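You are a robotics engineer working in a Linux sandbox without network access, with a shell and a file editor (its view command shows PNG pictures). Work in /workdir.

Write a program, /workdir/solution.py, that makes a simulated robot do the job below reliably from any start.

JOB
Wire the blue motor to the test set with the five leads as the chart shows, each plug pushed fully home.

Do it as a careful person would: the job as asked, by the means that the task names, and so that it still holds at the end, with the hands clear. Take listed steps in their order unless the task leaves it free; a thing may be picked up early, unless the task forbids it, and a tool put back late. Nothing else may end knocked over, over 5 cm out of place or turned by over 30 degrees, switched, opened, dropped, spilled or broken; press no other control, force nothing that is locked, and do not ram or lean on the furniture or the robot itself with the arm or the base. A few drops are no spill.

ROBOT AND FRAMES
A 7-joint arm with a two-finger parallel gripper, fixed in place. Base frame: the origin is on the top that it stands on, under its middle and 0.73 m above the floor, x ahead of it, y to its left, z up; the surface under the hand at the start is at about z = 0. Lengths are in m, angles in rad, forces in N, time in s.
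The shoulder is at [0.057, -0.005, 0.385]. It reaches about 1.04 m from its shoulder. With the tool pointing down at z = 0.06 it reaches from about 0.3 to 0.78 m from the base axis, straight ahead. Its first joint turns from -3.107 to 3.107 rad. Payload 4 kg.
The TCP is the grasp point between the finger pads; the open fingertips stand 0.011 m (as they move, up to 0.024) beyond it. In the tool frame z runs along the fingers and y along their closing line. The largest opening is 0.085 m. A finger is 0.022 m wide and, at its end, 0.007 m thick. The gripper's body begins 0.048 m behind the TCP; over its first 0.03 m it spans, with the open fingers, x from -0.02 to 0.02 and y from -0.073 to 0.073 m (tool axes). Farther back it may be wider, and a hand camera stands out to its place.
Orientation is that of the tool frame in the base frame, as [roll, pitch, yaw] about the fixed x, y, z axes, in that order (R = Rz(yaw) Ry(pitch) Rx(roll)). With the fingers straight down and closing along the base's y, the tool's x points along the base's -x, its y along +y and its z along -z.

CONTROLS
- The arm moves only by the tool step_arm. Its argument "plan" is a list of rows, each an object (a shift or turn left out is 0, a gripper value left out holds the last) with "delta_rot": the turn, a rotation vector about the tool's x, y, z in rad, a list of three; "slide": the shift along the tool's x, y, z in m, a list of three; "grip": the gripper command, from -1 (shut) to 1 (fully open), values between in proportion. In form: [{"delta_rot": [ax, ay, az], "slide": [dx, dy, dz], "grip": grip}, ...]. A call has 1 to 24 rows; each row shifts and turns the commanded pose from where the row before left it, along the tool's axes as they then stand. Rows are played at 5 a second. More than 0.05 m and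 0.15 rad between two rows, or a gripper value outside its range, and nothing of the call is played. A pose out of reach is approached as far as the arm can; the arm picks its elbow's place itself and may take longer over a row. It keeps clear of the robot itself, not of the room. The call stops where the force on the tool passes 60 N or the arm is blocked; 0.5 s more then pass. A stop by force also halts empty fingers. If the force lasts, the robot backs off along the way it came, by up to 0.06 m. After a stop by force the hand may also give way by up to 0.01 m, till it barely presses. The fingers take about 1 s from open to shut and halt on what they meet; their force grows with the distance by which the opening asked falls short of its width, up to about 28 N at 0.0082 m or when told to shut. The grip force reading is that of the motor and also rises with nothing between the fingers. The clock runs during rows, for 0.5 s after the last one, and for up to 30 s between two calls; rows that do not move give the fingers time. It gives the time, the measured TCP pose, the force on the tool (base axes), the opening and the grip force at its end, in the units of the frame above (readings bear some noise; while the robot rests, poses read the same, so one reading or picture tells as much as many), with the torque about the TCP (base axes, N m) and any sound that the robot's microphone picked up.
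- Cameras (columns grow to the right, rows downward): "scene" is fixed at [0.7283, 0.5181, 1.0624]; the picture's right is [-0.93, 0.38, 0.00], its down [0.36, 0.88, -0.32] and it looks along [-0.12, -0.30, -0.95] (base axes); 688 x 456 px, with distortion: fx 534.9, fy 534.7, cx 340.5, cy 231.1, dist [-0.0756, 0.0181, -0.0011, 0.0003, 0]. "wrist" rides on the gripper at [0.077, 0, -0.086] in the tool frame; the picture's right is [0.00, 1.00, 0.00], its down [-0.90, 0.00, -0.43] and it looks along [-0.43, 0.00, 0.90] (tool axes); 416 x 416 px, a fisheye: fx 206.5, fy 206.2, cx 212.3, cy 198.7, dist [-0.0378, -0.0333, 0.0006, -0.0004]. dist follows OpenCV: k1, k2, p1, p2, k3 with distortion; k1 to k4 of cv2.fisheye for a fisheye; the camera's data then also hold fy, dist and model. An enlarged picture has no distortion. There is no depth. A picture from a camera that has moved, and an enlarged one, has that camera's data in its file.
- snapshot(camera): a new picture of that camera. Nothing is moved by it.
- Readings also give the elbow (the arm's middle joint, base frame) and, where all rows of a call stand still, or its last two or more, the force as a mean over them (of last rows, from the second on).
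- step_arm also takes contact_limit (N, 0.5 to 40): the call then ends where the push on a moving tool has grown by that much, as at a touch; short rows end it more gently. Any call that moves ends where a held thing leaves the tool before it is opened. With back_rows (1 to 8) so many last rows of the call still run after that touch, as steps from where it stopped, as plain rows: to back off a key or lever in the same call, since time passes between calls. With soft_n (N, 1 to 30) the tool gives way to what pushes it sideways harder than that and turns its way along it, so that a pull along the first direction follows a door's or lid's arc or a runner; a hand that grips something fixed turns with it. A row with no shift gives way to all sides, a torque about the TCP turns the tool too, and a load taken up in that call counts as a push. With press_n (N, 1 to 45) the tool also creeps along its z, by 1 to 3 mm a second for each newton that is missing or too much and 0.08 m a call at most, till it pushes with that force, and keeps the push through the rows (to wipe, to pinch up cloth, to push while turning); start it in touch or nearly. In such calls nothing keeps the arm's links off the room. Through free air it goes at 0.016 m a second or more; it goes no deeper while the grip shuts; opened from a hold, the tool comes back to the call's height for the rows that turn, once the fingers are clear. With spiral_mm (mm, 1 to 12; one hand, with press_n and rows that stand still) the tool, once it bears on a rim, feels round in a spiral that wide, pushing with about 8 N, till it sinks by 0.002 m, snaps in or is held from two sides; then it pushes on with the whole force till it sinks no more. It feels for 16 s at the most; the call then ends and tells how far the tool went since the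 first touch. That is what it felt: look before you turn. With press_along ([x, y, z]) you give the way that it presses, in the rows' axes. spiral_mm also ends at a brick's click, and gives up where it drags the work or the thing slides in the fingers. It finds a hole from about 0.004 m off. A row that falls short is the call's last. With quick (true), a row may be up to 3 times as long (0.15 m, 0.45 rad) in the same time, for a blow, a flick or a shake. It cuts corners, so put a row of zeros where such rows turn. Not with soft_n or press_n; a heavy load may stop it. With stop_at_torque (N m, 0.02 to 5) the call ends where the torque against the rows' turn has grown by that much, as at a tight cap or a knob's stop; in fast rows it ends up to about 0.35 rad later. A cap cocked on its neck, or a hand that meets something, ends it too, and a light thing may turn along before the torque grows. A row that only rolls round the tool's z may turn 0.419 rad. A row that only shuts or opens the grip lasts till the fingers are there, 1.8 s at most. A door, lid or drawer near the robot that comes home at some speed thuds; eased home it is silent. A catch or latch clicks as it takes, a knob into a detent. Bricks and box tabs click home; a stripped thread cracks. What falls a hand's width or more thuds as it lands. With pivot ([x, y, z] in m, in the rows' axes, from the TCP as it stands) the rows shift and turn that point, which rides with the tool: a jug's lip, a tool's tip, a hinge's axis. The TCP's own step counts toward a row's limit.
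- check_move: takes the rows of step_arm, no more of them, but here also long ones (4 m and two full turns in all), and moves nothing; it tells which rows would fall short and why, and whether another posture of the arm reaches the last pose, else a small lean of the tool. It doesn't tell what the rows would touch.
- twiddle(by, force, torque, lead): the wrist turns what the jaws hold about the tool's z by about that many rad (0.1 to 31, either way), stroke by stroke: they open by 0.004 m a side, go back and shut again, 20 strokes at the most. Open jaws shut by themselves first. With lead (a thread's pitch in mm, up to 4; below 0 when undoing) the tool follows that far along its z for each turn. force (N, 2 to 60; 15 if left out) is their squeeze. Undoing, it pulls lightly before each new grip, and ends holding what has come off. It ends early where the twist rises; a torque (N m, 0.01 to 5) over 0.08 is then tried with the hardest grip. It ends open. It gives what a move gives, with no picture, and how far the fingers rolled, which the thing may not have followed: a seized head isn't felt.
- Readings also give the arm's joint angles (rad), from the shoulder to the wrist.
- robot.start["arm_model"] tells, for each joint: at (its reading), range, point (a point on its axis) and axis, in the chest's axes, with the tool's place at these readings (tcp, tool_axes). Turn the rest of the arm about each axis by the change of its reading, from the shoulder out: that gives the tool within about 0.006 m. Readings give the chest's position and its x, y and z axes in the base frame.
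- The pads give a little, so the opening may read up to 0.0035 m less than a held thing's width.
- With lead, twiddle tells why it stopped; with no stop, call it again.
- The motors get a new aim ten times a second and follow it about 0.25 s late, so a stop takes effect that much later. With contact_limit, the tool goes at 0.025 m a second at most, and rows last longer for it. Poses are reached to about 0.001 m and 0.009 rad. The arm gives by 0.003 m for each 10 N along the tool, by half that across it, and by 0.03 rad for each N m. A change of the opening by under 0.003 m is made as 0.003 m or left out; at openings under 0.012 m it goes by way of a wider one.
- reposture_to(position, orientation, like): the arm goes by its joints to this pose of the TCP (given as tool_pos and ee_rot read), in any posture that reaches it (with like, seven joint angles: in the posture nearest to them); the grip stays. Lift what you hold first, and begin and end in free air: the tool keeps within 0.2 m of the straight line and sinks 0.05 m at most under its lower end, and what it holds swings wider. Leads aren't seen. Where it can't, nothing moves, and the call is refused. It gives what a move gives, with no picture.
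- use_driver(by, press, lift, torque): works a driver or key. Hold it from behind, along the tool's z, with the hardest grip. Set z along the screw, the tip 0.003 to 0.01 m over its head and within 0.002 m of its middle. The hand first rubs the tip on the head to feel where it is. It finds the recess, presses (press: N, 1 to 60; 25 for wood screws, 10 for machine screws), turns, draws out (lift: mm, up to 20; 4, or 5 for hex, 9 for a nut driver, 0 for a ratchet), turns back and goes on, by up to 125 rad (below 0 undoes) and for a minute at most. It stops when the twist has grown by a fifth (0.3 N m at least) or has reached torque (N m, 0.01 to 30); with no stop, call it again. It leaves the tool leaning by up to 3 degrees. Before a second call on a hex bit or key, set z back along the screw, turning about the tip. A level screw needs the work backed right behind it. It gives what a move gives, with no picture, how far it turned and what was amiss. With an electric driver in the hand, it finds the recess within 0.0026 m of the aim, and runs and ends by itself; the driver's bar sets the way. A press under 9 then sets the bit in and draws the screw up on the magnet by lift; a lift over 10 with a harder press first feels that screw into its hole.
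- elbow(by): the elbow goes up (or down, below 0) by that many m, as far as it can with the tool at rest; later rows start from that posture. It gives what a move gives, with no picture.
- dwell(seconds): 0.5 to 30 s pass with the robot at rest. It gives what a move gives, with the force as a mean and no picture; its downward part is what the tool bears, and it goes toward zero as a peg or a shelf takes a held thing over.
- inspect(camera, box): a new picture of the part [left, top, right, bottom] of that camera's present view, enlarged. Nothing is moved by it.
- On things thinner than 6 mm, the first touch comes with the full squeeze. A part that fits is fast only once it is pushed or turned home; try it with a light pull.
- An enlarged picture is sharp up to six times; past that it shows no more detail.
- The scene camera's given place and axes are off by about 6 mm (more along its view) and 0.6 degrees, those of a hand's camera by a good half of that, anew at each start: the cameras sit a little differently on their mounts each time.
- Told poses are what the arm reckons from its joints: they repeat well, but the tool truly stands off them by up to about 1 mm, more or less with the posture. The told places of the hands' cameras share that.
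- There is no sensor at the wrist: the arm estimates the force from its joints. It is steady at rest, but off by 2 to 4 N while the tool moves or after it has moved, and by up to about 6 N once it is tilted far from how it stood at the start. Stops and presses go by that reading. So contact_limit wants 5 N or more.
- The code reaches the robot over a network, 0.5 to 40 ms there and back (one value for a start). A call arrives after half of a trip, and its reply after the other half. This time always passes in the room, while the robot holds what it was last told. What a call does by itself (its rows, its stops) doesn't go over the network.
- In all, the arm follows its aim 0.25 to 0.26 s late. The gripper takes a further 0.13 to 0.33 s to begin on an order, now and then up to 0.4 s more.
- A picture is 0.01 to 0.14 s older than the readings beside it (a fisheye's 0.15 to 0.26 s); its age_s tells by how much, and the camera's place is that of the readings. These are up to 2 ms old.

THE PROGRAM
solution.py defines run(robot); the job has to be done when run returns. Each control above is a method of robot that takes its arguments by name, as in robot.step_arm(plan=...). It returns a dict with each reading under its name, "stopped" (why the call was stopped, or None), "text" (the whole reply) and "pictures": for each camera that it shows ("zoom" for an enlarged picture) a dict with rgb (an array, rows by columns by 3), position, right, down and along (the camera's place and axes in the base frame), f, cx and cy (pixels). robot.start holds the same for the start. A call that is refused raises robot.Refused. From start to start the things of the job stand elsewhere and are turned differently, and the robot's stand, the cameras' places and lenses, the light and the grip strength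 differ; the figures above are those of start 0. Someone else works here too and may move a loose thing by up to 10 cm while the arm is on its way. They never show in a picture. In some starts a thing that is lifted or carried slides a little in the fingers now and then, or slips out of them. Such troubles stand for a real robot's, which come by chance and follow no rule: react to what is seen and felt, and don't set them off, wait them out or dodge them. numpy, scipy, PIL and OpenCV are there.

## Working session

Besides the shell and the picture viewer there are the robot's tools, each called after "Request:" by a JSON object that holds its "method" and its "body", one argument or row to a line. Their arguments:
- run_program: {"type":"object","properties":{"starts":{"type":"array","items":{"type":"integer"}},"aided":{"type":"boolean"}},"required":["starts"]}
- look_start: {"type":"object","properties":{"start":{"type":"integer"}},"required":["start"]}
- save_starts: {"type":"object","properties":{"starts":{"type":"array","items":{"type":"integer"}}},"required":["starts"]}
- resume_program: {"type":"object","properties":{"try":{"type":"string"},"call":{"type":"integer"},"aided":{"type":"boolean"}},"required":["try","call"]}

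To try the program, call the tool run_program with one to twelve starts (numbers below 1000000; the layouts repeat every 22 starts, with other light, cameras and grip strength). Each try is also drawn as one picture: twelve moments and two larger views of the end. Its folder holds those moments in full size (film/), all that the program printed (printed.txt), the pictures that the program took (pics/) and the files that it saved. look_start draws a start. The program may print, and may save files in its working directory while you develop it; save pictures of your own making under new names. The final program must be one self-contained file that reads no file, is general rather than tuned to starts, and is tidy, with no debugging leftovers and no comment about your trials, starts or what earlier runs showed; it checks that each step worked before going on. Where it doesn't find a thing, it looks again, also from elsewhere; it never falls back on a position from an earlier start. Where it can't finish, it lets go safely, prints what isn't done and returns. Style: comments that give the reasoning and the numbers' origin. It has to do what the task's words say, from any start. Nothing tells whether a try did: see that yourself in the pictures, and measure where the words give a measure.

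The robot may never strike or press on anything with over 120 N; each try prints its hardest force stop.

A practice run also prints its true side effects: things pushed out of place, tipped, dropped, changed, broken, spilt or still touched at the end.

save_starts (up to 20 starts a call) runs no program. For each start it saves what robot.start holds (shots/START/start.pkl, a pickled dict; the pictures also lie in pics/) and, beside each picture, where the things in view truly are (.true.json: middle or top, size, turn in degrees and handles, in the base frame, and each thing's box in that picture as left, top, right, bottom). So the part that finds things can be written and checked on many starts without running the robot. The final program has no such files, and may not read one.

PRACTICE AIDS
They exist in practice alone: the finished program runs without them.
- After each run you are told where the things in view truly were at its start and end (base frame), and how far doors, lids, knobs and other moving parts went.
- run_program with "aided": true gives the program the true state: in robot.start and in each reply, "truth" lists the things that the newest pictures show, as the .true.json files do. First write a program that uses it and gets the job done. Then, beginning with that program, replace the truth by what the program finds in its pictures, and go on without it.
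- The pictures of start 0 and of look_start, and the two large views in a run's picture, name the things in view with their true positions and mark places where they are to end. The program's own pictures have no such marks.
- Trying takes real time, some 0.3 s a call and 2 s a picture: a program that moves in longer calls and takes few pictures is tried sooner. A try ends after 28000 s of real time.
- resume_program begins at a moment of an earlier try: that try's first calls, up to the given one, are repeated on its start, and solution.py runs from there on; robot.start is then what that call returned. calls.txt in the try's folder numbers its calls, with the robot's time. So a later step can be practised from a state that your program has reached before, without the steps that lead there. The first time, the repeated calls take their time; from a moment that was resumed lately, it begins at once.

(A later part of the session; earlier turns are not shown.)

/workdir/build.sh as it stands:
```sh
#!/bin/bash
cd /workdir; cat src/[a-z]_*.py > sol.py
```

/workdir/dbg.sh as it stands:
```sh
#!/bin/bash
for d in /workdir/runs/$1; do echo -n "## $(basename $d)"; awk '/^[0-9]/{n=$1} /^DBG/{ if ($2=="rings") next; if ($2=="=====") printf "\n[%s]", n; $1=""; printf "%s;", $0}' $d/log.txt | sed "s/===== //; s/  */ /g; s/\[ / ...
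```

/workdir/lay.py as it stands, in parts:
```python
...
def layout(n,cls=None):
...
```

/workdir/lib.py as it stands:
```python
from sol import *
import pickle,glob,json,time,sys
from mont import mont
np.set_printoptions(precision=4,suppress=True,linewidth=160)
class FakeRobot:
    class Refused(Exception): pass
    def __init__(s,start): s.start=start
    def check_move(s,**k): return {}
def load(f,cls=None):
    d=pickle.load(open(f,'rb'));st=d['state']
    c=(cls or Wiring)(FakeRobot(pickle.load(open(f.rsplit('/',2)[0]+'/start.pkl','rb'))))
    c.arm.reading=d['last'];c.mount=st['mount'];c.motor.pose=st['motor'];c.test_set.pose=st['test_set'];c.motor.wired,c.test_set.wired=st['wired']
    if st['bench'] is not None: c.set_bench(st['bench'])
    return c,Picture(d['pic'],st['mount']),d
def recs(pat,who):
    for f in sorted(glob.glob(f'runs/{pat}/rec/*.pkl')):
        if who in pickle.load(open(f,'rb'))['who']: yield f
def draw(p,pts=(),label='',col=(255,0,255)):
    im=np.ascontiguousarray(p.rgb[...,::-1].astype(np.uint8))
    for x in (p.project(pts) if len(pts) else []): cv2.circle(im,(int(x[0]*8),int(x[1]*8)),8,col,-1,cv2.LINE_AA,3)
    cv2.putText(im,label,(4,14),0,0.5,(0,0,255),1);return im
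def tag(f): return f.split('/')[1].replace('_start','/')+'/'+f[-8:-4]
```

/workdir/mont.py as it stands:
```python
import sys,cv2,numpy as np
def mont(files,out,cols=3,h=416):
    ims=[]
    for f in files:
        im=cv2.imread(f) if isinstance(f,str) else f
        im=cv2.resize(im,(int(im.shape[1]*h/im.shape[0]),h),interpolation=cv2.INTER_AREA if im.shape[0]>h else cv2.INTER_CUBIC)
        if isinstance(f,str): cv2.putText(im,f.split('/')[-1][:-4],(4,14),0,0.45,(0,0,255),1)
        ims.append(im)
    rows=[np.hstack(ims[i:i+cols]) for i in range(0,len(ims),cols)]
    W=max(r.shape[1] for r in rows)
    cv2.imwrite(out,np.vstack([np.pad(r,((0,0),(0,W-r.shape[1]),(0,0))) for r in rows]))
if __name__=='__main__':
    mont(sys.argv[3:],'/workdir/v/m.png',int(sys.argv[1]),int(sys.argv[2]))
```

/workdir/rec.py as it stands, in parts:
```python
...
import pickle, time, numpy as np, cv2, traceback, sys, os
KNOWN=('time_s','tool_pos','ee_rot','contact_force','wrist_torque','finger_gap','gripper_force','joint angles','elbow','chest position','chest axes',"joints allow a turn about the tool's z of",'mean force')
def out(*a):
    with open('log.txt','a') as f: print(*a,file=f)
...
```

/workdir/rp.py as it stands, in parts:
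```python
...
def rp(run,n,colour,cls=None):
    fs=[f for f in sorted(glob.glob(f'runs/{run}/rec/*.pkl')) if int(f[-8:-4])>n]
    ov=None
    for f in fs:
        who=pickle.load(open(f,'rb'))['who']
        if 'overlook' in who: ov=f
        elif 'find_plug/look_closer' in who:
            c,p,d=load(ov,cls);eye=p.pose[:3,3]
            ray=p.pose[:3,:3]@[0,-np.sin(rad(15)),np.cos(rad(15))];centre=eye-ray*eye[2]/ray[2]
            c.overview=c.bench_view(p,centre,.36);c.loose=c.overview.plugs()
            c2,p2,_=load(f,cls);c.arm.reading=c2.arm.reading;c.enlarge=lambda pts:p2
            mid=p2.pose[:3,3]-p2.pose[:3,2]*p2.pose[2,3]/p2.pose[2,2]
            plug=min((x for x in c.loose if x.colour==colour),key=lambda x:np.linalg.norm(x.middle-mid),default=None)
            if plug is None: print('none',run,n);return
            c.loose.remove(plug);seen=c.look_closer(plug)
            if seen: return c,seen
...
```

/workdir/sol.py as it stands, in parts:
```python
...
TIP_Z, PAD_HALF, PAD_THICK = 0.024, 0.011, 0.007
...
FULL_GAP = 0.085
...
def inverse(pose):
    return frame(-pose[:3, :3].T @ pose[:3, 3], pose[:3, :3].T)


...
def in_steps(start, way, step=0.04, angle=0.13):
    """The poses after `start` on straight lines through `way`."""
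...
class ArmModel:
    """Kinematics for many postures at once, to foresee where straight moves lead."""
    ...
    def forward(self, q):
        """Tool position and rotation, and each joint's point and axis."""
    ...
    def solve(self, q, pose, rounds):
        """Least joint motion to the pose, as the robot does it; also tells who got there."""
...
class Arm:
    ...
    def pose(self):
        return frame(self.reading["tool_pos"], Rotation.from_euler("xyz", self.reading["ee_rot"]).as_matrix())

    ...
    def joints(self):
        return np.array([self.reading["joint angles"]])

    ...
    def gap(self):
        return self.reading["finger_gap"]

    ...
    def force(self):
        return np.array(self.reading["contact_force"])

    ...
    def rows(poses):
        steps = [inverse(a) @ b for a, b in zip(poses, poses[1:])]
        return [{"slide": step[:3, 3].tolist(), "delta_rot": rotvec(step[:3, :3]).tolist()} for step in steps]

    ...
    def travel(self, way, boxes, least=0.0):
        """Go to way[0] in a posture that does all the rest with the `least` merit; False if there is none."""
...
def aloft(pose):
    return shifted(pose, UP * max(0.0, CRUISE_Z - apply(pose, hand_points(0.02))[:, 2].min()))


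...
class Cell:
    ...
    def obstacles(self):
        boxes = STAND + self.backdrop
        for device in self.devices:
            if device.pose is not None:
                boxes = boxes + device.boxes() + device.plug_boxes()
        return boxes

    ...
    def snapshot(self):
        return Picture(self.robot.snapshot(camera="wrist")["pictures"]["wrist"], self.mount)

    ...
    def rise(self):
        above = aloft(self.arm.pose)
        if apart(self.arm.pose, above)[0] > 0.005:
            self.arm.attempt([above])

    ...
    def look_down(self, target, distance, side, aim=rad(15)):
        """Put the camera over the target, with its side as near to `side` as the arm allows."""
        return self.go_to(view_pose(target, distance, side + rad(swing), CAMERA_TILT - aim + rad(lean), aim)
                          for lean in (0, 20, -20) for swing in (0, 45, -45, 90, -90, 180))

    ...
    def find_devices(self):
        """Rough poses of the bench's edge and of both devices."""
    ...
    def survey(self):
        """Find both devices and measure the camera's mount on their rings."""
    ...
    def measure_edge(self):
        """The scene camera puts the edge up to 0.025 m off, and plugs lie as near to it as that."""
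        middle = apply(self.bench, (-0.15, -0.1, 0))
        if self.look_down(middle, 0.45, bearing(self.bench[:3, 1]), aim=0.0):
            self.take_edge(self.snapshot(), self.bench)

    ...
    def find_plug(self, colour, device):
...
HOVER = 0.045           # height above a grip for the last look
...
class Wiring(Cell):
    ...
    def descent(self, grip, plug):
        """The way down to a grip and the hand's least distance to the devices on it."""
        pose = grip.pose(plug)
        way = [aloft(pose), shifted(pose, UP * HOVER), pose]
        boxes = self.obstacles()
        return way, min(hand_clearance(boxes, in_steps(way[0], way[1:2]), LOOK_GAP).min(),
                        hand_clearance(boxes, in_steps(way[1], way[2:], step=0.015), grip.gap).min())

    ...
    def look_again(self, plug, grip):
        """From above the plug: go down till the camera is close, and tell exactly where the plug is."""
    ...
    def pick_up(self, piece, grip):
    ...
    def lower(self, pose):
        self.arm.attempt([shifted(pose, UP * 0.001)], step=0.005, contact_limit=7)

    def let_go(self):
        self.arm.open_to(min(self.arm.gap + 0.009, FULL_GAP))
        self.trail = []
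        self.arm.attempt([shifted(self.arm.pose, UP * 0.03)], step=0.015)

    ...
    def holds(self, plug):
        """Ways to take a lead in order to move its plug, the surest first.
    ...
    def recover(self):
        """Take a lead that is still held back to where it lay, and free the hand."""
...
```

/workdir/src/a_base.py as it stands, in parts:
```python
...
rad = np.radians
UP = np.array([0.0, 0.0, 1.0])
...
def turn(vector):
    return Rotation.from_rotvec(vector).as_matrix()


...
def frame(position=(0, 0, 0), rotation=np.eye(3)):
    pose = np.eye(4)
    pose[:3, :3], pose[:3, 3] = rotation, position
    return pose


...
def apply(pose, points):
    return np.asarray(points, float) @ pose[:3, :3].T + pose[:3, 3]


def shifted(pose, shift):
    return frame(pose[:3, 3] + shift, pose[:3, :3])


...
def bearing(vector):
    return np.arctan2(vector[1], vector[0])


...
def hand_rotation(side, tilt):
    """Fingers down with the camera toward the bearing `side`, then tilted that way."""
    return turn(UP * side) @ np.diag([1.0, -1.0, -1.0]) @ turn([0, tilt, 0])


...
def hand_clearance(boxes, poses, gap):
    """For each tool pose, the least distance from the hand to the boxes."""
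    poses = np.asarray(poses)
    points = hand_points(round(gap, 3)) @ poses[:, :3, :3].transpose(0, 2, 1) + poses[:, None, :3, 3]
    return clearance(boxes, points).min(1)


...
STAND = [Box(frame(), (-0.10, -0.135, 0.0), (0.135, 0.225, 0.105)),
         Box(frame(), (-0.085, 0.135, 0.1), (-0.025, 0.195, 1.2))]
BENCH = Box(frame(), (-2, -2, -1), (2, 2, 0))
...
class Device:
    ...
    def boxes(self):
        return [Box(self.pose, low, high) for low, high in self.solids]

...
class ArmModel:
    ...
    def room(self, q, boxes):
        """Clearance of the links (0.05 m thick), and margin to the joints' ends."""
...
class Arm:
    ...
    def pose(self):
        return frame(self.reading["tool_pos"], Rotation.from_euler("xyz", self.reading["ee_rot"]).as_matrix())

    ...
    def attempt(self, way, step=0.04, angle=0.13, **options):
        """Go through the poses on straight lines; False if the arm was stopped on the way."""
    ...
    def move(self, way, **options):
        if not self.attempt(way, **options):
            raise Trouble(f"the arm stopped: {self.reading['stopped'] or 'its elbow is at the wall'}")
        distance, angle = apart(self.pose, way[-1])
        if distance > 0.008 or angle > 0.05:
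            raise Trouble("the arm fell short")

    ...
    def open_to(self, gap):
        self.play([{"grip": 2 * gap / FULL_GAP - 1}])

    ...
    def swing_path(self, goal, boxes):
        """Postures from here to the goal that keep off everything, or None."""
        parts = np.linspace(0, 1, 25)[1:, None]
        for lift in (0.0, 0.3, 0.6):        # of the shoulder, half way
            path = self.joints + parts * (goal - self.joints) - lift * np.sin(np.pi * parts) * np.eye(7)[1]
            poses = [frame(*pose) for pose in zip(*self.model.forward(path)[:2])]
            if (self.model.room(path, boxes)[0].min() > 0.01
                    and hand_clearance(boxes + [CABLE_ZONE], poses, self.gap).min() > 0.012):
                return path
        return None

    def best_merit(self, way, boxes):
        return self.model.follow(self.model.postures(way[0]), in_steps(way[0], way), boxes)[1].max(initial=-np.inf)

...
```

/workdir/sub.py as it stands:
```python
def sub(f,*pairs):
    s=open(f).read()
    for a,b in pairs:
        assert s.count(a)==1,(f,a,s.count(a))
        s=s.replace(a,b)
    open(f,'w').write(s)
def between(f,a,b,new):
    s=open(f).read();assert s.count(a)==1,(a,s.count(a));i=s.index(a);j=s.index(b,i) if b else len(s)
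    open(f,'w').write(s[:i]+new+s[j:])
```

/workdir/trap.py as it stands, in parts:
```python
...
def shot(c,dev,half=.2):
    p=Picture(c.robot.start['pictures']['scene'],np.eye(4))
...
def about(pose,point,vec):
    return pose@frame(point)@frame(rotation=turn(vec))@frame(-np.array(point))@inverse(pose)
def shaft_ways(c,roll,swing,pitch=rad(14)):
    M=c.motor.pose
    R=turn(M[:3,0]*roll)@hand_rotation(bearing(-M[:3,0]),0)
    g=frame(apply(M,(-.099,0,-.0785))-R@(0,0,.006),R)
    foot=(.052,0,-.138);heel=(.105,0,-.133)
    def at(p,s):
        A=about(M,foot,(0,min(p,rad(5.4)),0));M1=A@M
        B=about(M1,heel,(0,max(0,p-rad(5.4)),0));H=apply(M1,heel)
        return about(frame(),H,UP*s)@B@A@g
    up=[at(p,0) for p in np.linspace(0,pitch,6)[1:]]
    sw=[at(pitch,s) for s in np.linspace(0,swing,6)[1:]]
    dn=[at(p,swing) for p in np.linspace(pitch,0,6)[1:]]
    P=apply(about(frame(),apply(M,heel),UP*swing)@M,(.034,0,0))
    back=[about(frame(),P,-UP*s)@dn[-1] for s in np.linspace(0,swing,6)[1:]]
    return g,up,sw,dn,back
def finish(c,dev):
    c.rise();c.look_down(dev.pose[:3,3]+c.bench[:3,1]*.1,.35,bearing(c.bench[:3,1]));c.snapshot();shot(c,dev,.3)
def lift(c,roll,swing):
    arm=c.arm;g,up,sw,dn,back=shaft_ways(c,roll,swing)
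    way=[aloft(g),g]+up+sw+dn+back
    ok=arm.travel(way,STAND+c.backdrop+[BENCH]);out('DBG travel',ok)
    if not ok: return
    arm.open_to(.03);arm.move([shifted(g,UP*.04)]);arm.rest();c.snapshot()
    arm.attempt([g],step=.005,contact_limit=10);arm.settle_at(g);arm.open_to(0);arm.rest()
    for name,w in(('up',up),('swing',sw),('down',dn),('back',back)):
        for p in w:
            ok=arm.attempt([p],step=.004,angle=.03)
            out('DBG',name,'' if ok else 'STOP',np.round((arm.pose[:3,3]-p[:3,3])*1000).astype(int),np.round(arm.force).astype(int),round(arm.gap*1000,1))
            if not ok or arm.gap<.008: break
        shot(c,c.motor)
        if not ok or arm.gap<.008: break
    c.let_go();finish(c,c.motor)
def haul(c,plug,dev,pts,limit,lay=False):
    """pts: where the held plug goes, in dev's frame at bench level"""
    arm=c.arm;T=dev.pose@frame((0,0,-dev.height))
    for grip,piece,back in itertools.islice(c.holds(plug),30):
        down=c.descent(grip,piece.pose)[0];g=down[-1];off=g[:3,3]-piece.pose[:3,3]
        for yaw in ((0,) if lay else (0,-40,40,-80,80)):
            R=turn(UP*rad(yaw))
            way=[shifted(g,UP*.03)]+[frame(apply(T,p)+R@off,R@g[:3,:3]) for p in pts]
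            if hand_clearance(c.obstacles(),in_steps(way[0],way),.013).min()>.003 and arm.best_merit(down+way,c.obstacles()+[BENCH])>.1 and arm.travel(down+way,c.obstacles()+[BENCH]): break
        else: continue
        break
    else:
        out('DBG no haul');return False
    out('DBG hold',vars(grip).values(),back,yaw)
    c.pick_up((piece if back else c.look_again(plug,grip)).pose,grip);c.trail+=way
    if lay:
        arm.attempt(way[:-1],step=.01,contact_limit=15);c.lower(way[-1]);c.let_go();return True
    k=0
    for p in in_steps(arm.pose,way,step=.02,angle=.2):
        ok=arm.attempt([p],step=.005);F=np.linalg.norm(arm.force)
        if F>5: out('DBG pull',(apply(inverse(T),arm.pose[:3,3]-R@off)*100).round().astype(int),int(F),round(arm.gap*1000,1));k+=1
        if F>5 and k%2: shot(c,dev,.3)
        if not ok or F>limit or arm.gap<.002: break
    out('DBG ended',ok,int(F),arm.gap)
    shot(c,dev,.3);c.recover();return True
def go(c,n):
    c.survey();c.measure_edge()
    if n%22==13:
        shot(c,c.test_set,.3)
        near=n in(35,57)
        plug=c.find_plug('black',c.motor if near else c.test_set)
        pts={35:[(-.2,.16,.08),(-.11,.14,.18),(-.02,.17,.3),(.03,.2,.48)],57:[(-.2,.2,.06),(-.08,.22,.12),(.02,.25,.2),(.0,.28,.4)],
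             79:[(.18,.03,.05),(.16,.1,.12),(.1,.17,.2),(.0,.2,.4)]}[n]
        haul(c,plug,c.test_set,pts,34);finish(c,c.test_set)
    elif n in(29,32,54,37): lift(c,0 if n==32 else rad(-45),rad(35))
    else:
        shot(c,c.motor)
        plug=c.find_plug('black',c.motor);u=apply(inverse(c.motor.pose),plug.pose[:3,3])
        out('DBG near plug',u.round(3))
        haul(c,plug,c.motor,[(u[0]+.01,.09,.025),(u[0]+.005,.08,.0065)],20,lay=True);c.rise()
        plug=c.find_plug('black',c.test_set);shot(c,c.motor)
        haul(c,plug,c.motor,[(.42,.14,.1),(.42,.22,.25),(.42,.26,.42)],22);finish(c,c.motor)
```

```bash
cd /workdir; python - <<'E'
from sub import *
sub('src/a_base.py',('''        parts = np.linspace(0, 1, 25)[1:, None]
''','''        parts = np.linspace(0, 1, 25)[1:, None]
        # An arm that starts too near to something must still be able to leave.
        least = min(0.01, self.model.room(self.joints, boxes)[0][0] - 0.003)
'''),('''            if (self.model.room(path, boxes)[0].min() > 0.01
''','''            if (self.model.room(path, boxes)[0].min() > least
'''))
between('trap.py','def shaft_ways','def finish','''def shaft_ways(c,roll,swing,pitch=rad(13)):
    M=c.motor.pose
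    R=turn(M[:3,0]*roll)@hand_rotation(bearing(-M[:3,0]),0)
    g=frame(apply(M,(-.100,0,-.0785))-R@(0,0,.004),R)
    foot=(.052,0,-.138);heel=(.105,0,-.133)
    def at(p,s):
        A=about(M,foot,(0,min(p,rad(5.4)),0));M1=A@M
        B=about(M1,heel,(0,max(0,p-rad(5.4)),0));H=apply(M1,heel)
        return about(frame(),H,UP*s)@B@A@g
    up=[at(p,0) for p in np.linspace(0,pitch,5)[1:]]
    sw=[at(pitch,s) for s in np.linspace(0,swing,6)[1:]]
    dn=[at(p,swing) for p in np.linspace(pitch,0,5)[1:]]
    P=apply(about(frame(),apply(M,heel),UP*swing)@M,(.034,0,0))
    back=[about(frame(),P,-UP*s)@dn[-1] for s in np.linspace(0,swing,6)[1:]]
    return g,up,sw,dn,back
''')
sub('trap.py',("way=[aloft(g),g]+up","pre=g@frame((0,0,-.045));way=[aloft(pre),pre,g]+up"),("arm.move([shifted(g,UP*.04)]);","arm.move([pre]);"),
("    c.let_go();finish(c,c.motor)","    arm.open_to(.03);arm.attempt([arm.pose@frame((0,0,-.04))]);finish(c,c.motor)"),
("[(.42,.14,.1),(.42,.22,.25),(.42,.26,.42)]","[(.36,.15,.08),(.34,.22,.22),(.25,.26,.42),(.2,.26,.56)]"),
("(u[0]+.01,.09,.025),(u[0]+.005,.08,.0065)","(u[0]+.035,.07,.025),(u[0]+.025,.07,.0065)"),
("elif n in(29,32,54,37): lift(c,0 if n==32 else rad(-45),rad(35))","elif n in(29,54,37): lift(c,rad(-55),rad(35))"),
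("35:[(-.2,.16,.08),(-.11,.14,.18),(-.02,.17,.3),(.03,.2,.48)],57:[(-.2,.2,.06),(-.08,.22,.12),(.02,.25,.2),(.0,.28,.4)]","35:[(-.3,.16,.04),(-.15,.26,.04),(0,.25,.025),(.1,.2,.025),(.3,.2,.03)]"),
("79:[(.18,.03,.05),(.16,.1,.12),(.1,.17,.2),(.0,.2,.4)]","79:[(.2,.02,.012),(.18,.07,.01),(.15,.11,.012),(.08,.17,.025),(-.05,.22,.035),(-.2,.25,.04)]"),
("way=[shifted(g,UP*.03)]","way=[shifted(g,UP*.012)]"))
E
./build.sh; cat > t.py <<'E'
from lay import *
import trap
for n in (29,32,37):
    st=pickle.load(open(f'shots/{n}/start.pkl','rb'));c=Wiring(FakeRobot(st))
    c.locate=lambda d:None
    c.find_devices();c.motor.pose=layout(n%22)[0].motor.pose
    for roll in (-45,-55,-65):
        g,up,sw,dn,back=trap.shaft_ways(c,rad(roll),rad(35));pre=g@frame((0,0,-.045));way=[aloft(pre),pre,g]+up+sw+dn+back
        print(n,roll,round(c.arm.best_merit(way,STAND+c.backdrop+[BENCH]),2),[round(float(hand_clearance([b],way,.014).min()),3) for b in STAND+[BENCH]],hand_clearance(c.motor.boxes()[:4],[pre,g],.03).round(3))
E
python t.py
```

```text
29 -45 0.96 [-0.009, 0.078, 0.035] [ 0.    -0.003]
29 -55 0.55 [-0.009, 0.077, 0.035] [ 0.    -0.001]
29 -65 -inf [-0.021, 0.072, 0.021] [ 0.002 -0.001]
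32 -45 0.49 [0.042, 0.186, 0.035] [-0.    -0.003]
32 -55 0.73 [0.023, 0.178, 0.035] [-0.    -0.001]
32 -65 0.3 [0.013, 0.17, 0.021] [ 0.002 -0.001]
37 -45 0.21 [0.049, 0.196, 0.035] [ 0.    -0.003]
37 -55 0.47 [0.03, 0.188, 0.035] [ 0.    -0.001]
37 -65 0.39 [0.022, 0.178, 0.021] [ 0.002 -0.001]
```

Request:
{"method": "run_program", "body": {
  "starts": [29,54,37,51,76,59,35,79],
  "aided": true
}}

```text
start 29: the program ran to its end; ended at 113 s after 83 calls; force stops 0; side effects: none; picture: runs/020_start29/film.png
truly, at the start (base frame, m): red test lead middle [0.451, 0.414, 0.002]; red plug middle [0.757, 0.432, 0.006], turned 85.0 degrees; red plug middle [0.145, 0.396, 0.006], turned 67.0 degrees; black test lead middle [0.365, 0.294, 0.002]; black plug middle [0.673, 0.325, 0.006], turned 67.0 degrees; yellow test lead middle [0.486, 0.382, 0.005]; yellow plug middle [0.783, 0.37, 0.006], turned 85.0 degrees; yellow plug middle [0.203, 0.464, 0.006], turned -108.0 degrees; blue test lead middle [0.315, 0.355, 0.002]; blue plug middle [0.624, 0.361, 0.006], turned 51.0 degrees; blue plug middle [0.005, 0.348, 0.006], turned 77.0 degrees; green test lead middle [0.343, 0.432, 0.002]; green plug middle [0.652, 0.449, 0.006], turned 77.0 degrees; green plug middle [0.035, 0.414, 0.006], turned 84.0 degrees; wiring chart middle [0.686, -0.011, 0.133], turned -176.0 degrees; motor test set middle [0.55, 0.208, 0.035], turned -174.0 degrees
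truly, at the end (base frame, m): red test lead middle [0.451, 0.414, 0.002]; red plug middle [0.757, 0.432, 0.006], turned 85.0 degrees; red plug middle [0.145, 0.396, 0.006], turned 67.0 degrees; black test lead middle [0.365, 0.294, 0.002]; black plug middle [0.673, 0.325, 0.006], turned 67.0 degrees; black plug middle [0.057, 0.262, 0.006], turned 76.0 degrees; yellow test lead middle [0.486, 0.382, 0.005]; yellow plug middle [0.783, 0.37, 0.006], turned 85.0 degrees; yellow plug middle [0.203, 0.464, 0.006], turned -108.0 degrees; blue test lead middle [0.315, 0.355, 0.002]; blue plug middle [0.624, 0.361, 0.006], turned 51.0 degrees; blue plug middle [0.005, 0.348, 0.006], turned 77.0 degrees; green test lead middle [0.343, 0.432, 0.002]; green plug middle [0.652, 0.449, 0.006], turned 77.0 degrees; green plug middle [0.035, 0.414, 0.006], turned 84.0 degrees; blue motor middle [0.266, 0.255, 0.069], turned 179.0 degrees

start 54: the program ran to its end; ended at 85 s after 78 calls; force stops 0; side effects: none; picture: runs/020_start54/film.png
truly, at the start (base frame, m): red test lead middle [0.62, 0.329, 0.004]; red plug middle [0.927, 0.304, 0.006], turned 81.0 degrees; red plug middle [0.315, 0.371, 0.006], turned 69.0 degrees; black test lead middle [0.481, 0.227, 0.002]; black plug middle [0.786, 0.277, 0.006], turned 70.0 degrees; black plug middle [0.175, 0.176, 0.006], turned 80.0 degrees; yellow test lead middle [0.491, 0.432, 0.002]; yellow plug middle [0.801, 0.436, 0.006], turned 63.0 degrees; yellow plug middle [0.182, 0.428, 0.006], turned 58.0 degrees; blue test lead middle [0.552, 0.35, 0.002]; blue plug middle [0.858, 0.371, 0.006], turned -87.0 degrees; blue plug middle [0.244, 0.338, 0.006], turned 66.0 degrees; green test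 lead middle [0.451, 0.333, 0.004]; green plug middle [0.754, 0.386, 0.007], turned -169.0 degrees; green plug middle [0.146, 0.29, 0.006], turned 96.0 degrees; blue motor middle [0.376, 0.194, 0.069], turned -175.0 degrees
truly, at the end (base frame, m): red test lead middle [0.62, 0.329, 0.004]; red plug middle [0.927, 0.304, 0.006], turned 81.0 degrees; red plug middle [0.315, 0.371, 0.006], turned 69.0 degrees; black test lead middle [0.481, 0.227, 0.002]; black plug middle [0.786, 0.277, 0.006], turned 70.0 degrees; black plug middle [0.175, 0.176, 0.006], turned 80.0 degrees; yellow test lead middle [0.491, 0.432, 0.002]; yellow plug middle [0.801, 0.436, 0.006], turned 63.0 degrees; yellow plug middle [0.182, 0.428, 0.006], turned 58.0 degrees; blue test lead middle [0.552, 0.35, 0.002]; blue plug middle [0.858, 0.371, 0.006], turned -87.0 degrees; blue plug middle [0.244, 0.338, 0.006], turned 66.0 degrees; green test lead middle [0.451, 0.333, 0.004]; green plug middle [0.754, 0.386, 0.007], turned -169.0 degrees; green plug middle [0.146, 0.29, 0.006], turned 96.0 degrees; blue motor middle [0.376, 0.194, 0.069], turned -175.0 degrees

start 37: the program ran to its end; ended at 87 s after 79 calls; force stops 0; side effects: none; picture: runs/020_start37/film.png
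truly, at the start (base frame, m): red test lead middle [0.605, 0.305, 0.002]; red plug middle [0.914, 0.29, 0.006], turned 55.0 degrees; red plug middle [0.295, 0.32, 0.006], turned 44.0 degrees; black test lead middle [0.512, 0.173, 0.002]; black plug middle [0.813, 0.231, 0.006], turned 92.0 degrees; black plug middle [0.212, 0.106, 0.006], turned 102.0 degrees; yellow test lead middle [0.498, 0.389, 0.002]; yellow plug middle [0.808, 0.39, 0.006], turned 63.0 degrees; yellow plug middle [0.189, 0.388, 0.006], turned 58.0 degrees; blue test lead middle [0.448, 0.287, 0.002]; blue plug middle [0.755, 0.262, 0.006], turned -30.0 degrees; blue plug middle [0.139, 0.288, 0.006], turned 78.0 degrees; green test lead middle [0.489, 0.344, 0.002]; green plug middle [0.798, 0.344, 0.006], turned 77.0 degrees; green plug middle [0.179, 0.343, 0.006], turned 78.0 degrees; blue motor middle [0.384, 0.135, 0.069], turned -178.0 degrees
truly, at the end (base frame, m): red test lead middle [0.605, 0.305, 0.002]; red plug middle [0.914, 0.29, 0.006], turned 55.0 degrees; red plug middle [0.295, 0.32, 0.006], turned 44.0 degrees; black test lead middle [0.512, 0.173, 0.002]; black plug middle [0.813, 0.231, 0.006], turned 92.0 degrees; black plug middle [0.212, 0.106, 0.006], turned 102.0 degrees; yellow test lead middle [0.498, 0.389, 0.002]; yellow plug middle [0.808, 0.39, 0.006], turned 63.0 degrees; yellow plug middle [0.189, 0.388, 0.006], turned 58.0 degrees; blue test lead middle [0.448, 0.287, 0.002]; blue plug middle [0.755, 0.262, 0.006], turned -30.0 degrees; blue plug middle [0.139, 0.288, 0.006], turned 78.0 degrees; green test lead middle [0.489, 0.344, 0.002]; green plug middle [0.798, 0.344, 0.006], turned 77.0 degrees; green plug middle [0.179, 0.343, 0.006], turned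 78.0 degrees; blue motor middle [0.384, 0.135, 0.069], turned -178.0 degrees

start 51: the program ran to its end; ended at 156 s after 127 calls; force stops 0; side effects: none; picture: runs/020_start51/film.png
truly, at the start (base frame, m): red test lead middle [0.451, 0.414, 0.002]; red plug middle [0.757, 0.432, 0.006], turned 85.0 degrees; red plug middle [0.145, 0.396, 0.006], turned 67.0 degrees; black test lead middle [0.365, 0.294, 0.002]; black plug middle [0.673, 0.325, 0.006], turned 67.0 degrees; black plug middle [0.057, 0.262, 0.006], turned 76.0 degrees; yellow test lead middle [0.486, 0.382, 0.005]; yellow plug middle [0.783, 0.37, 0.006], turned 85.0 degrees; yellow plug middle [0.203, 0.464, 0.006], turned -108.0 degrees; blue test lead middle [0.315, 0.355, 0.002]; blue plug middle [0.624, 0.361, 0.006], turned 51.0 degrees; blue plug middle [0.005, 0.348, 0.006], turned 77.0 degrees; green test lead middle [0.343, 0.432, 0.002]; green plug middle [0.652, 0.449, 0.006], turned 77.0 degrees; green plug middle [0.035, 0.414, 0.006], turned 84.0 degrees; wiring chart middle [0.686, -0.011, 0.133], turned -176.0 degrees
truly, at the end (base frame, m): red test lead middle [0.451, 0.414, 0.002]; red plug middle [0.757, 0.432, 0.006], turned 85.0 degrees; red plug middle [0.145, 0.396, 0.006], turned 67.0 degrees; black test lead middle [0.365, 0.294, 0.002]; black plug middle [0.673, 0.325, 0.006], turned 67.0 degrees; black plug middle [0.057, 0.262, 0.006], turned 76.0 degrees; yellow test lead middle [0.486, 0.382, 0.005]; yellow plug middle [0.783, 0.37, 0.006], turned 85.0 degrees; yellow plug middle [0.203, 0.464, 0.006], turned -108.0 degrees; blue test lead middle [0.315, 0.355, 0.002]; blue plug middle [0.624, 0.361, 0.006], turned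 51.0 degrees; blue plug middle [0.005, 0.348, 0.006], turned 77.0 degrees; green test lead middle [0.343, 0.432, 0.002]; green plug middle [0.652, 0.449, 0.006], turned 77.0 degrees; green plug middle [0.035, 0.414, 0.006], turned 84.0 degrees; blue motor middle [0.266, 0.255, 0.069], turned 179.0 degrees

start 76: the program ran to its end; ended at 157 s after 136 calls; force stops 0; side effects: none; picture: runs/020_start76/film.png
truly, at the start (base frame, m): red test lead middle [0.62, 0.329, 0.004]; red plug middle [0.927, 0.304, 0.006], turned 81.0 degrees; red plug middle [0.315, 0.371, 0.006], turned 69.0 degrees; black test lead middle [0.481, 0.227, 0.002]; black plug middle [0.786, 0.277, 0.006], turned 70.0 degrees; black plug middle [0.175, 0.176, 0.006], turned 80.0 degrees; yellow test lead middle [0.491, 0.432, 0.002]; yellow plug middle [0.801, 0.436, 0.006], turned 63.0 degrees; yellow plug middle [0.182, 0.428, 0.006], turned 58.0 degrees; blue test lead middle [0.552, 0.35, 0.002]; blue plug middle [0.858, 0.371, 0.006], turned -87.0 degrees; blue plug middle [0.244, 0.338, 0.006], turned 66.0 degrees; green test lead middle [0.451, 0.333, 0.004]; green plug middle [0.754, 0.386, 0.007], turned -169.0 degrees; green plug middle [0.146, 0.29, 0.006], turned 96.0 degrees; blue motor middle [0.376, 0.194, 0.069], turned -175.0 degrees
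truly, at the end (base frame, m): red test lead middle [0.62, 0.329, 0.004]; red plug middle [0.927, 0.304, 0.006], turned 81.0 degrees; red plug middle [0.315, 0.371, 0.006], turned 69.0 degrees; black test lead middle [0.483, 0.237, 0.002]; black plug middle [0.787, 0.278, 0.006], turned 65.0 degrees; black plug middle [0.18, 0.251, 0.006], turned 47.0 degrees; yellow test lead middle [0.491, 0.432, 0.002]; yellow plug middle [0.801, 0.436, 0.006], turned 63.0 degrees; yellow plug middle [0.182, 0.428, 0.006], turned 58.0 degrees; blue test lead middle [0.552, 0.35, 0.002]; blue plug middle [0.858, 0.371, 0.006], turned -87.0 degrees; blue plug middle [0.244, 0.338, 0.006], turned 66.0 degrees; green test lead middle [0.451, 0.333, 0.004]; green plug middle [0.754, 0.386, 0.007], turned -169.0 degrees; green plug middle [0.146, 0.29, 0.006], turned 96.0 degrees; blue motor middle [0.376, 0.194, 0.069], turned -175.0 degrees

start 59: the program crashed; ended at 191 s after 160 calls; force stops 0; side effects: te black lead a does not stay where it was left; picture: runs/020_start59/film.png
truly, at the start (base frame, m): red test lead middle [0.605, 0.305, 0.002]; red plug middle [0.914, 0.29, 0.006], turned 55.0 degrees; red plug middle [0.295, 0.32, 0.006], turned 44.0 degrees; black test lead middle [0.512, 0.173, 0.002]; black plug middle [0.813, 0.231, 0.006], turned 92.0 degrees; black plug middle [0.212, 0.106, 0.006], turned 102.0 degrees; yellow test lead middle [0.498, 0.389, 0.002]; yellow plug middle [0.808, 0.39, 0.006], turned 63.0 degrees; yellow plug middle [0.189, 0.388, 0.006], turned 58.0 degrees; blue test lead middle [0.448, 0.287, 0.002]; blue plug middle [0.755, 0.262, 0.006], turned -30.0 degrees; blue plug middle [0.139, 0.288, 0.006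], turned 78.0 degrees; green test lead middle [0.489, 0.344, 0.002]; green plug middle [0.798, 0.344, 0.006], turned 77.0 degrees; green plug middle [0.179, 0.343, 0.006], turned 78.0 degrees; blue motor middle [0.384, 0.135, 0.069], turned -178.0 degrees
truly, at the end (base frame, m): red test lead middle [0.605, 0.305, 0.002]; red plug middle [0.914, 0.29, 0.006], turned 52.0 degrees; red plug middle [0.295, 0.32, 0.006], turned 45.0 degrees; black test lead middle [0.445, 0.302, -0.019]; black plug middle [0.546, 0.375, -0.173], turned -105.0 degrees; yellow test lead middle [0.498, 0.389, 0.002]; yellow plug middle [0.808, 0.39, 0.006], turned 62.0 degrees; yellow plug middle [0.189, 0.388, 0.006], turned 48.0 degrees; blue test lead middle [0.448, 0.287, 0.002]; blue plug middle [0.755, 0.262, 0.006], turned -58.0 degrees; blue plug middle [0.139, 0.288, 0.006], turned 78.0 degrees; green test lead middle [0.489, 0.344, 0.002]; green plug middle [0.798, 0.344, 0.006], turned 77.0 degrees; green plug middle [0.179, 0.343, 0.006], turned 79.0 degrees
Traceback (most recent call last):
  File "/workdir/exp.py", line 20, in run
    import trap;trap.go(c,n)
                ~~~~~~~^^^^^
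  File "/workdir/trap.py", line 83, in go
    haul(c,plug,c.motor,[(.36,.15,.08),(.34,.22,.22),(.25,.26,.42),(.2,.26,.56)],22);finish(c,c.motor)
                                                                                     ~~~~~~^^^^^^^^^^^
  File "/workdir/trap.py", line 26, in finish
    c.rise();c.look_down(dev.pose[:3,3]+c.bench[:3,1]*.1,.35,bearing(c.bench[:3,1]));c.snapshot();shot(c,dev,.3)
             ~~~~~~~~~~~^^^^^^^^^^^^^^^^^^^^^^^^^^^^^^^^^^^^^^^^^^^^^^^^^^^^^^^^^^^^
  File "/workdir/sol.py", line 983, in look_down
    return self.go_to(view_pose(target, distance, side + rad(swing), CAMERA_TILT - aim + rad(lean), aim)
           ~~~~~~~~~~^^^^^^^^^^^^^^^^^^^^^^^^^^^^^^^^^^^^^^^^^^^^^^^^^^^^^^^^^^^^^^^^^^^^^^^^^^^^^^^^^^^
  File "/workdir/sol.py", line 975, in go_to
    if self.arm.travel(way, boxes):
       ~~~~~~~~~~~~~~~^^^^^^^^^^^^
  File "/workdir/sol.py", line 440, in travel
    self.move(way[:1])
    ~~~~~~~~~^^^^^^^^^
  File "/workdir/sol.py", line 379, in move
    raise Trouble(f"the arm stopped: {self.reading['stopped'] or 'its elbow is at the wall'}")
sol.Trouble: the arm stopped: stopped in row 1: the held thing left the tool; the commanded pose is now the measured one

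start 35: the program ran to its end; ended at 144 s after 112 calls; force stops 0; side effects: none; picture: runs/020_start35/film.png
truly, at the start (base frame, m): red test lead middle [0.47, 0.303, 0.003]; red plug middle [0.779, 0.307, 0.006], turned -80.0 degrees; red plug middle [0.16, 0.306, 0.006], turned 84.0 degrees; black test lead middle [0.55, 0.184, 0.002]; black plug middle [0.852, 0.115, 0.006], turned -104.0 degrees; black plug middle [0.248, 0.25, 0.011], turned -62.0 degrees; yellow test lead middle [0.593, 0.362, 0.002]; yellow plug middle [0.902, 0.351, 0.006], turned 61.0 degrees; yellow plug middle [0.283, 0.372, 0.006], turned 49.0 degrees; blue test lead middle [0.428, 0.27, 0.003]; blue plug middle [0.733, 0.26, 0.006], turned 102.0 degrees; blue plug middle [0.127, 0.27, 0.006], turned 94.0 degrees; green test lead middle [0.435, 0.295, 0.002]; green plug middle [0.738, 0.341, 0.006], turned 64.0 degrees; green plug middle [0.137, 0.221, 0.006], turned 69.0 degrees; wiring chart middle [0.686, -0.104, 0.133], turned -175.0 degrees
truly, at the end (base frame, m): red test lead middle [0.47, 0.303, 0.003]; red plug middle [0.779, 0.307, 0.006], turned -80.0 degrees; red plug middle [0.16, 0.306, 0.006], turned 84.0 degrees; black test lead middle [0.55, 0.184, 0.002]; black plug middle [0.852, 0.115, 0.006], turned -104.0 degrees; black plug middle [0.248, 0.25, 0.011], turned -62.0 degrees; yellow test lead middle [0.593, 0.362, 0.002]; yellow plug middle [0.902, 0.351, 0.006], turned 61.0 degrees; yellow plug middle [0.283, 0.372, 0.006], turned 49.0 degrees; blue test lead middle [0.428, 0.27, 0.003]; blue plug middle [0.733, 0.26, 0.006], turned 102.0 degrees; blue plug middle [0.127, 0.27, 0.006], turned 94.0 degrees; green test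 lead middle [0.435, 0.295, 0.002]; green plug middle [0.738, 0.341, 0.006], turned 64.0 degrees; green plug middle [0.137, 0.221, 0.006], turned 69.0 degrees; motor test set middle [0.613, 0.139, 0.038], turned 179.0 degrees

start 79: the program ran to its end; ended at 150 s after 132 calls; force stops 0; side effects: none; picture: runs/020_start79/film.png
truly, at the start (base frame, m): red test lead middle [0.47, 0.303, 0.003]; red plug middle [0.779, 0.307, 0.006], turned -80.0 degrees; red plug middle [0.16, 0.306, 0.006], turned 84.0 degrees; black test lead middle [0.55, 0.184, 0.002]; black plug middle [0.852, 0.115, 0.006], turned -104.0 degrees; black plug middle [0.248, 0.25, 0.011], turned -62.0 degrees; yellow test lead middle [0.593, 0.362, 0.002]; yellow plug middle [0.902, 0.351, 0.006], turned 61.0 degrees; yellow plug middle [0.283, 0.372, 0.006], turned 49.0 degrees; blue test lead middle [0.428, 0.27, 0.003]; blue plug middle [0.733, 0.26, 0.006], turned 102.0 degrees; blue plug middle [0.127, 0.27, 0.006], turned 94.0 degrees; green test lead middle [0.435, 0.295, 0.002]; green plug middle [0.738, 0.341, 0.006], turned 64.0 degrees; green plug middle [0.137, 0.221, 0.006], turned 69.0 degrees; blue motor middle [0.326, 0.154, 0.069], turned -179.0 degrees
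truly, at the end (base frame, m): red test lead middle [0.47, 0.303, 0.003]; red plug middle [0.779, 0.307, 0.006], turned -80.0 degrees; red plug middle [0.16, 0.306, 0.006], turned 84.0 degrees; black test lead middle [0.55, 0.186, 0.003]; black plug middle [0.852, 0.124, 0.007], turned 110.0 degrees; black plug middle [0.248, 0.25, 0.011], turned -62.0 degrees; yellow test lead middle [0.593, 0.362, 0.002]; yellow plug middle [0.902, 0.351, 0.006], turned 61.0 degrees; yellow plug middle [0.283, 0.372, 0.006], turned 49.0 degrees; blue test lead middle [0.428, 0.27, 0.003]; blue plug middle [0.733, 0.26, 0.006], turned 102.0 degrees; blue plug middle [0.127, 0.27, 0.006], turned 94.0 degrees; green test lead middle [0.435, 0.295, 0.002]; green plug middle [0.738, 0.341, 0.006], turned 64.0 degrees; green plug middle [0.137, 0.221, 0.006], turned 69.0 degrees; motor test set middle [0.613, 0.139, 0.038], turned 179.0 degrees
```

```bash
cd /workdir; ./dbg.sh '020*' | grep -v "END\|^$" | cut -c1-600; grep -B4 -A12 "DBG ended" runs/020_start59/log.txt | grep -v " pic " | sed 's/ q \[[^]]*\]//; s/ t [0-9.]*//' | cut -c1-200; grep -B3  "DBG ended" runs/020_start79/log.txt | cut -c1-250; grep -h "check" runs/020_start{29,54}/log.txt | tail -4 | cut -c1-250;  python - <<'E'
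from lib import *
ims=[]
for r in ('59',):
    fs=[f for f in sorted(glob.glob(f'runs/020_start{r}/rec/*.pkl')) if pickle.load(open(f,'rb'))['who']=='']
    ims+=[np.ascontiguousarray(pickle.load(open(f,'rb'))['pic']['rgb'][...,::-1]) for f in fs if 'model' not in pickle.load(open(f,'rb'))['pic']]
mont(ims,'v/m.png',3,330)
E
```

```text
## 020_start29 travel False;
## 020_start35 no haul;
## 020_start37 travel False;
## 020_start51 near plug [-.219 -0. -.131]; no haul; no haul;
## 020_start54 travel False;
## 020_start59 near plug [-.183 -.026 -.131]; no haul; hold dict_values([.008,.018,(.3490658503988659),(-.20943951023931956),False,.0]) .0 40; pull [26 25 38] 8 12.9; pull [26 26 40] 12 13.2; ended True 2 .0;
## 020_start76 near plug [-.212 -.002 -.132]; hold dict_values([.015,.018,(.3490658503988659),(.20943951023931956),False,.0]) .0 0; no haul;
## 020_start79 hold dict_values([.0,.013,(.3490658503988659),.0,False,.0]) .055600000000000004 40; pull [20 1 1] 8 2.7; pull [20 2 1] 13 2.7; pull [19 3 1] 16 2.7; pull [18 5 0] 17 2.7; ended False 3 .0027;
156 step p [0.621, 0.3951, 0.4227] F [-5.9, -5.2, -9.7] gap 0.0132 attempt/play 
DBG pull [26 26 40] 12 13.2
157 step p [0.6165, 0.4029, 0.4528] F [-1.3, -0.8, 2.4] gap 0.0 attempt/play ['heard: thud']
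DBG ended True 2 0.0
160 step p [0.6153, 0.4009, 0.4534] F [0.2, 0.3, 1.8] gap 0.0 own/go_to/travel/move/attempt/play ['heard: thud', 'stopped in row 1: the held thing left the tool; the commanded pose is now the me']
DBG ===== END 0 real 160
115 step t 125.8 p [0.7984, 0.1868, 0.0336] F [-13.2, -11.1, -2.9] gap 0.0027 q [0.0, 1.4, -0.5, 0.9, 0.6, 0.7, 0.1] attempt/play 
DBG pull [18  5  0] 17 2.7
116 step t 127.9 p [0.7899, 0.2031, 0.0302] F [-1.7, -2.8, -1.2] gap 0.0027 q [0.0, 1.3, -0.5, 0.9, 0.6, 0.7, 0.1] attempt/play ['stopped in row 5: the arm was blocked (hand on something outside); the commanded']
DBG ended False 3 0.0027
```

View /workdir/v/m.png

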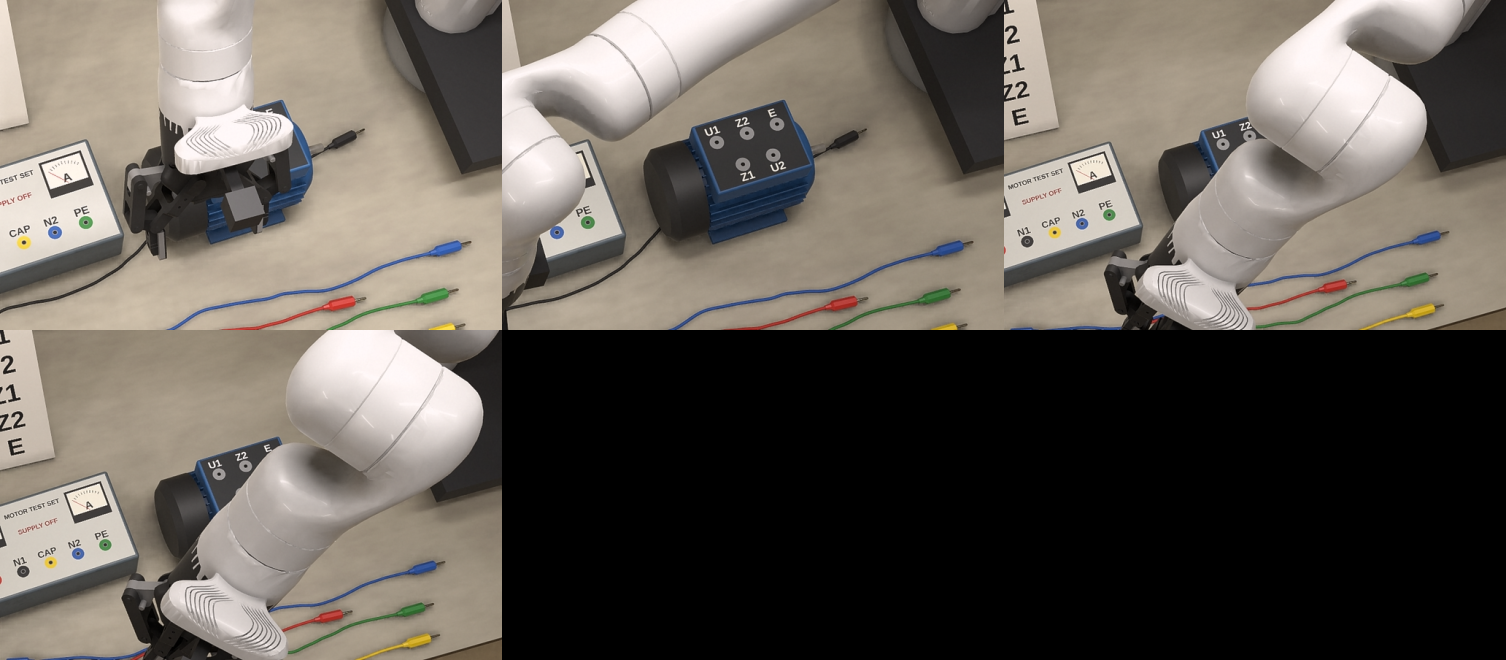

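```bash
cd /workdir; cat > fake.py <<'E'
"""Development only: a kinematic stand-in for the robot."""
from rp import *
class Kin:
    class Refused(Exception): pass
    def __init__(s,start,last):
        s.start=start;s.m=ArmModel(start);s.q=np.array([last['joint angles']]);s.gap=last['finger_gap'];s.held=.013;s.n=0
        s.pose=frame(*[p[0] for p in s.m.forward(s.q)[:2]])
    def read(s):
        s.n+=1
        return {'tool_pos':s.pose[:3,3].tolist(),'ee_rot':Rotation.from_matrix(s.pose[:3,:3]).as_euler('xyz').tolist(),'joint angles':s.q[0].tolist(),'finger_gap':s.gap,'contact_force':[0,0,0],'wrist_torque':[0,0,0],'stopped':None,'text':'','time_s':0}
    def step_arm(s,plan,**k):
        assert 1<=len(plan)<=24
        for r in plan:
            assert np.linalg.norm(r.get('slide',[0]))<=.05 and np.linalg.norm(r.get('delta_rot',[0]))<=.15
            s.pose=s.pose@frame(r.get('slide',(0,0,0)),turn(r.get('delta_rot',(0,0,0))));s.q=s.m.solve(s.q,s.pose,5)[0]
            if 'grip' in r: s.gap=(r['grip']+1)/2*FULL_GAP or s.held
        return s.read()
    def reposture_to(s,position,orientation,like):
        s.q=np.array([like]);s.pose=frame(position,Rotation.from_euler('xyz',orientation).as_matrix());return s.read()
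    def dwell(s,**k): return s.read()
    def elbow(s,**k): return s.read()
    def check_move(s,**k): return {}
    def inspect(s,**k): pass
def kin(c):
    c.robot=c.arm.robot=Kin(c.robot.start,c.arm.reading);c.arm.reading=c.robot.read()
    c.look_again=lambda plug,grip:(c.arm.move([shifted(grip.pose(plug.pose),UP*HOVER)]),plug)[1];c.snapshot=lambda:None
    return c
def finds(run):
    """call numbers before each find_plug"""
    r=[];prev=''
    for f in sorted(glob.glob(f'runs/{run}/rec/*.pkl')):
        who=pickle.load(open(f,'rb'))['who']
        if 'overlook' in who and 'overlook' not in prev: r.append(int(f[-8:-4])-1)
        prev=who
    return r
E
python - <<'E'
from sub import *
between('trap.py','def haul','def go(','''def haul(c,plug,dev,pts,limit,lay=False):
    """pts: where the held plug goes, in dev's frame at bench level"""
    arm=c.arm;T=dev.pose@frame((0,0,-dev.height));why=[];arm.open_to(.02)
    for grip,piece,back in itertools.islice(c.holds(plug),14):
        down=c.descent(grip,piece.pose)[0];g=down[-1];off=g[:3,3]-piece.pose[:3,3]
        for yaw,tip in ([(0,0),(-20,0)] if lay else [(y,t) for t in (0,40) for y in (0,40,-40,80)]):
            way=[shifted(g,UP*.012)]
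            for i,p in enumerate(pts):
                part=(i+1)/len(pts);R=turn(UP*rad(yaw)*part)@turn(-piece.pose[:3,1]*rad(-tip)*part)
                way.append(frame(apply(T,p)+R@off+UP*.004*(not lay),R@g[:3,:3]))
            cl=hand_clearance(c.obstacles(),in_steps(way[0],way),.013).min();m=arm.best_merit(down+way,c.obstacles()+[BENCH]) if cl>.002 else None
            why.append((round(cl,3),m and round(m,2)))
            if m and m>.1 and arm.travel(down+way,c.obstacles()+[BENCH]): break
        else: continue
        break
    else:
        out('DBG no haul',str(why[:16]).replace('np.float64',''));return False
    out('DBG hold',np.round(list(vars(grip).values()),2),back,yaw,tip)
    c.pick_up((piece if back else c.look_again(plug,grip)).pose,grip);c.trail+=way
    if lay:
        arm.attempt(way[:-1],step=.01,contact_limit=15);c.lower(way[-1]);c.let_go();return True
    k=0;F=0
    for p in in_steps(arm.pose,way,step=.02 if F<5 else .01,angle=.2):
        ok=arm.attempt([p],step=.005);F=np.linalg.norm(arm.force)
        if F>5: out('DBG pull',(apply(inverse(T),arm.pose[:3,3]-R@off)*100).round().astype(int),int(F),round(arm.gap*1000,1));k+=1
        if F>5 and k%2: shot(c,dev,.3)
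        if not ok or F>limit or arm.gap<.002: break
    out('DBG ended',ok,int(F),arm.gap)
    shot(c,dev,.3);c.recover();return True
def shove(c,u,d):
    arm=c.arm;T=c.test_set.pose@frame((0,0,-.07));arm.open_to(0)
    for side in (90,0,180,-90):
      for tilt in (0,15,30):
        R=turn(T[:3,1]*-rad(tilt))@turn(T[:3,0]*rad(-20))@hand_rotation(bearing(T[:3,0])+rad(side),0)
        at=lambda v,z=.045:frame(apply(T,(u,v,z))-R@(0,0,TIP_Z),R)
        way=[aloft(at(.10)),at(.10),at(.08-d)]
        if arm.travel(way,STAND+[arm.wall,BENCH]): break
      else: continue
      break
    out('DBG shove',side,tilt);arm.move(way[1:2])
    for v in np.arange(.08,.08-d,-.015):
        ok=arm.attempt([at(v)],step=.004);out('DBG v',round(v,3),ok,np.round(arm.force).astype(int))
        if not ok or np.linalg.norm(arm.force)>40: break
    arm.attempt([at(v+.02)]);c.rise()
''')
between('trap.py','def go(',None,'''def go(c,n):
    c.survey();c.measure_edge();go2(c,n)
def go2(c,n):
    if n%22==13:
        c.look_down(c.test_set.pose[:3,3]+c.bench[:3,0]*.1,.35,bearing(c.bench[:3,1]));c.snapshot();shot(c,c.test_set,.3)
        shove(c,{35:.10,57:.03}[n],{35:.075,57:.06}[n])
        c.look_down(c.test_set.pose[:3,3]+c.bench[:3,0]*.1,.35,bearing(c.bench[:3,1]));c.snapshot();shot(c,c.test_set,.3)
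    elif n in(29,54,37): c.arm.open_to(.02);lift(c,rad(-55),rad(35))
    else:
        shot(c,c.motor)
        plug=c.find_plug('black',c.motor);u=apply(inverse(c.motor.pose),plug.pose[:3,3])
        out('DBG near plug',u.round(3))
        haul(c,plug,c.motor,[(u[0]+.03,.06,.025),(u[0]+.03,.085,.0065)],20,lay=True);c.rise()
        plug=c.find_plug('black',c.test_set);shot(c,c.motor)
        haul(c,plug,c.motor,[(.38,.13,.08),(.36,.18,.22),(.32,.2,.38),(.28,.2,.53)],12);finish(c,c.motor)
''')
E
cat > t.py <<'E'
from fake import *
import trap
trap.out=print;trap.shot=lambda *a:None
for n,run in((29,51),(54,76),(37,59),(51,51),(76,76),(59,59),(35,79),(57,79)):
    run=f'020_start{run}';ns=finds(run);print('##',n,ns)
    found=[rp(run,k,'black') for k in ns]
    c=kin(found[0][0]);it=iter(found)
    def fp(*a):
        cc,p=next(it);c.loose=cc.loose;return p
    c.find_plug=fp;c.look_along=lambda p:[]
    trap.out=lambda *a:print(*a[:6]) if a[0] not in('DBG up','DBG v') and a[0]!='DBG' else None
    try: trap.go2(c,n)
    except Trouble as e: print('T',e)
E
python t.py
```

```text
## 29 [88, 106]
DBG travel True
## 54 [86, 116]
DBG travel True
## 37 [89, 109]
DBG travel True
## 51 [88, 106]
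DBG near plug [-0.219 -0.    -0.131]
DBG no haul []
DBG no haul []
## 76 [86, 116]
DBG near plug [-0.212 -0.002 -0.132]
DBG hold [0.02 0.02 0.35 0.   0.   0.  ] 0.0 0 0
DBG no haul []
## 59 [89, 109]
DBG near plug [-0.183 -0.026 -0.131]
DBG no haul []
DBG hold [ 0.01  0.02  0.35 -0.21  0.    0.  ] 0.0 40 0
DBG ended True 0 0.013
## 35 [86]
DBG shove 90 15
## 57 [86]
DBG shove 90 0
```

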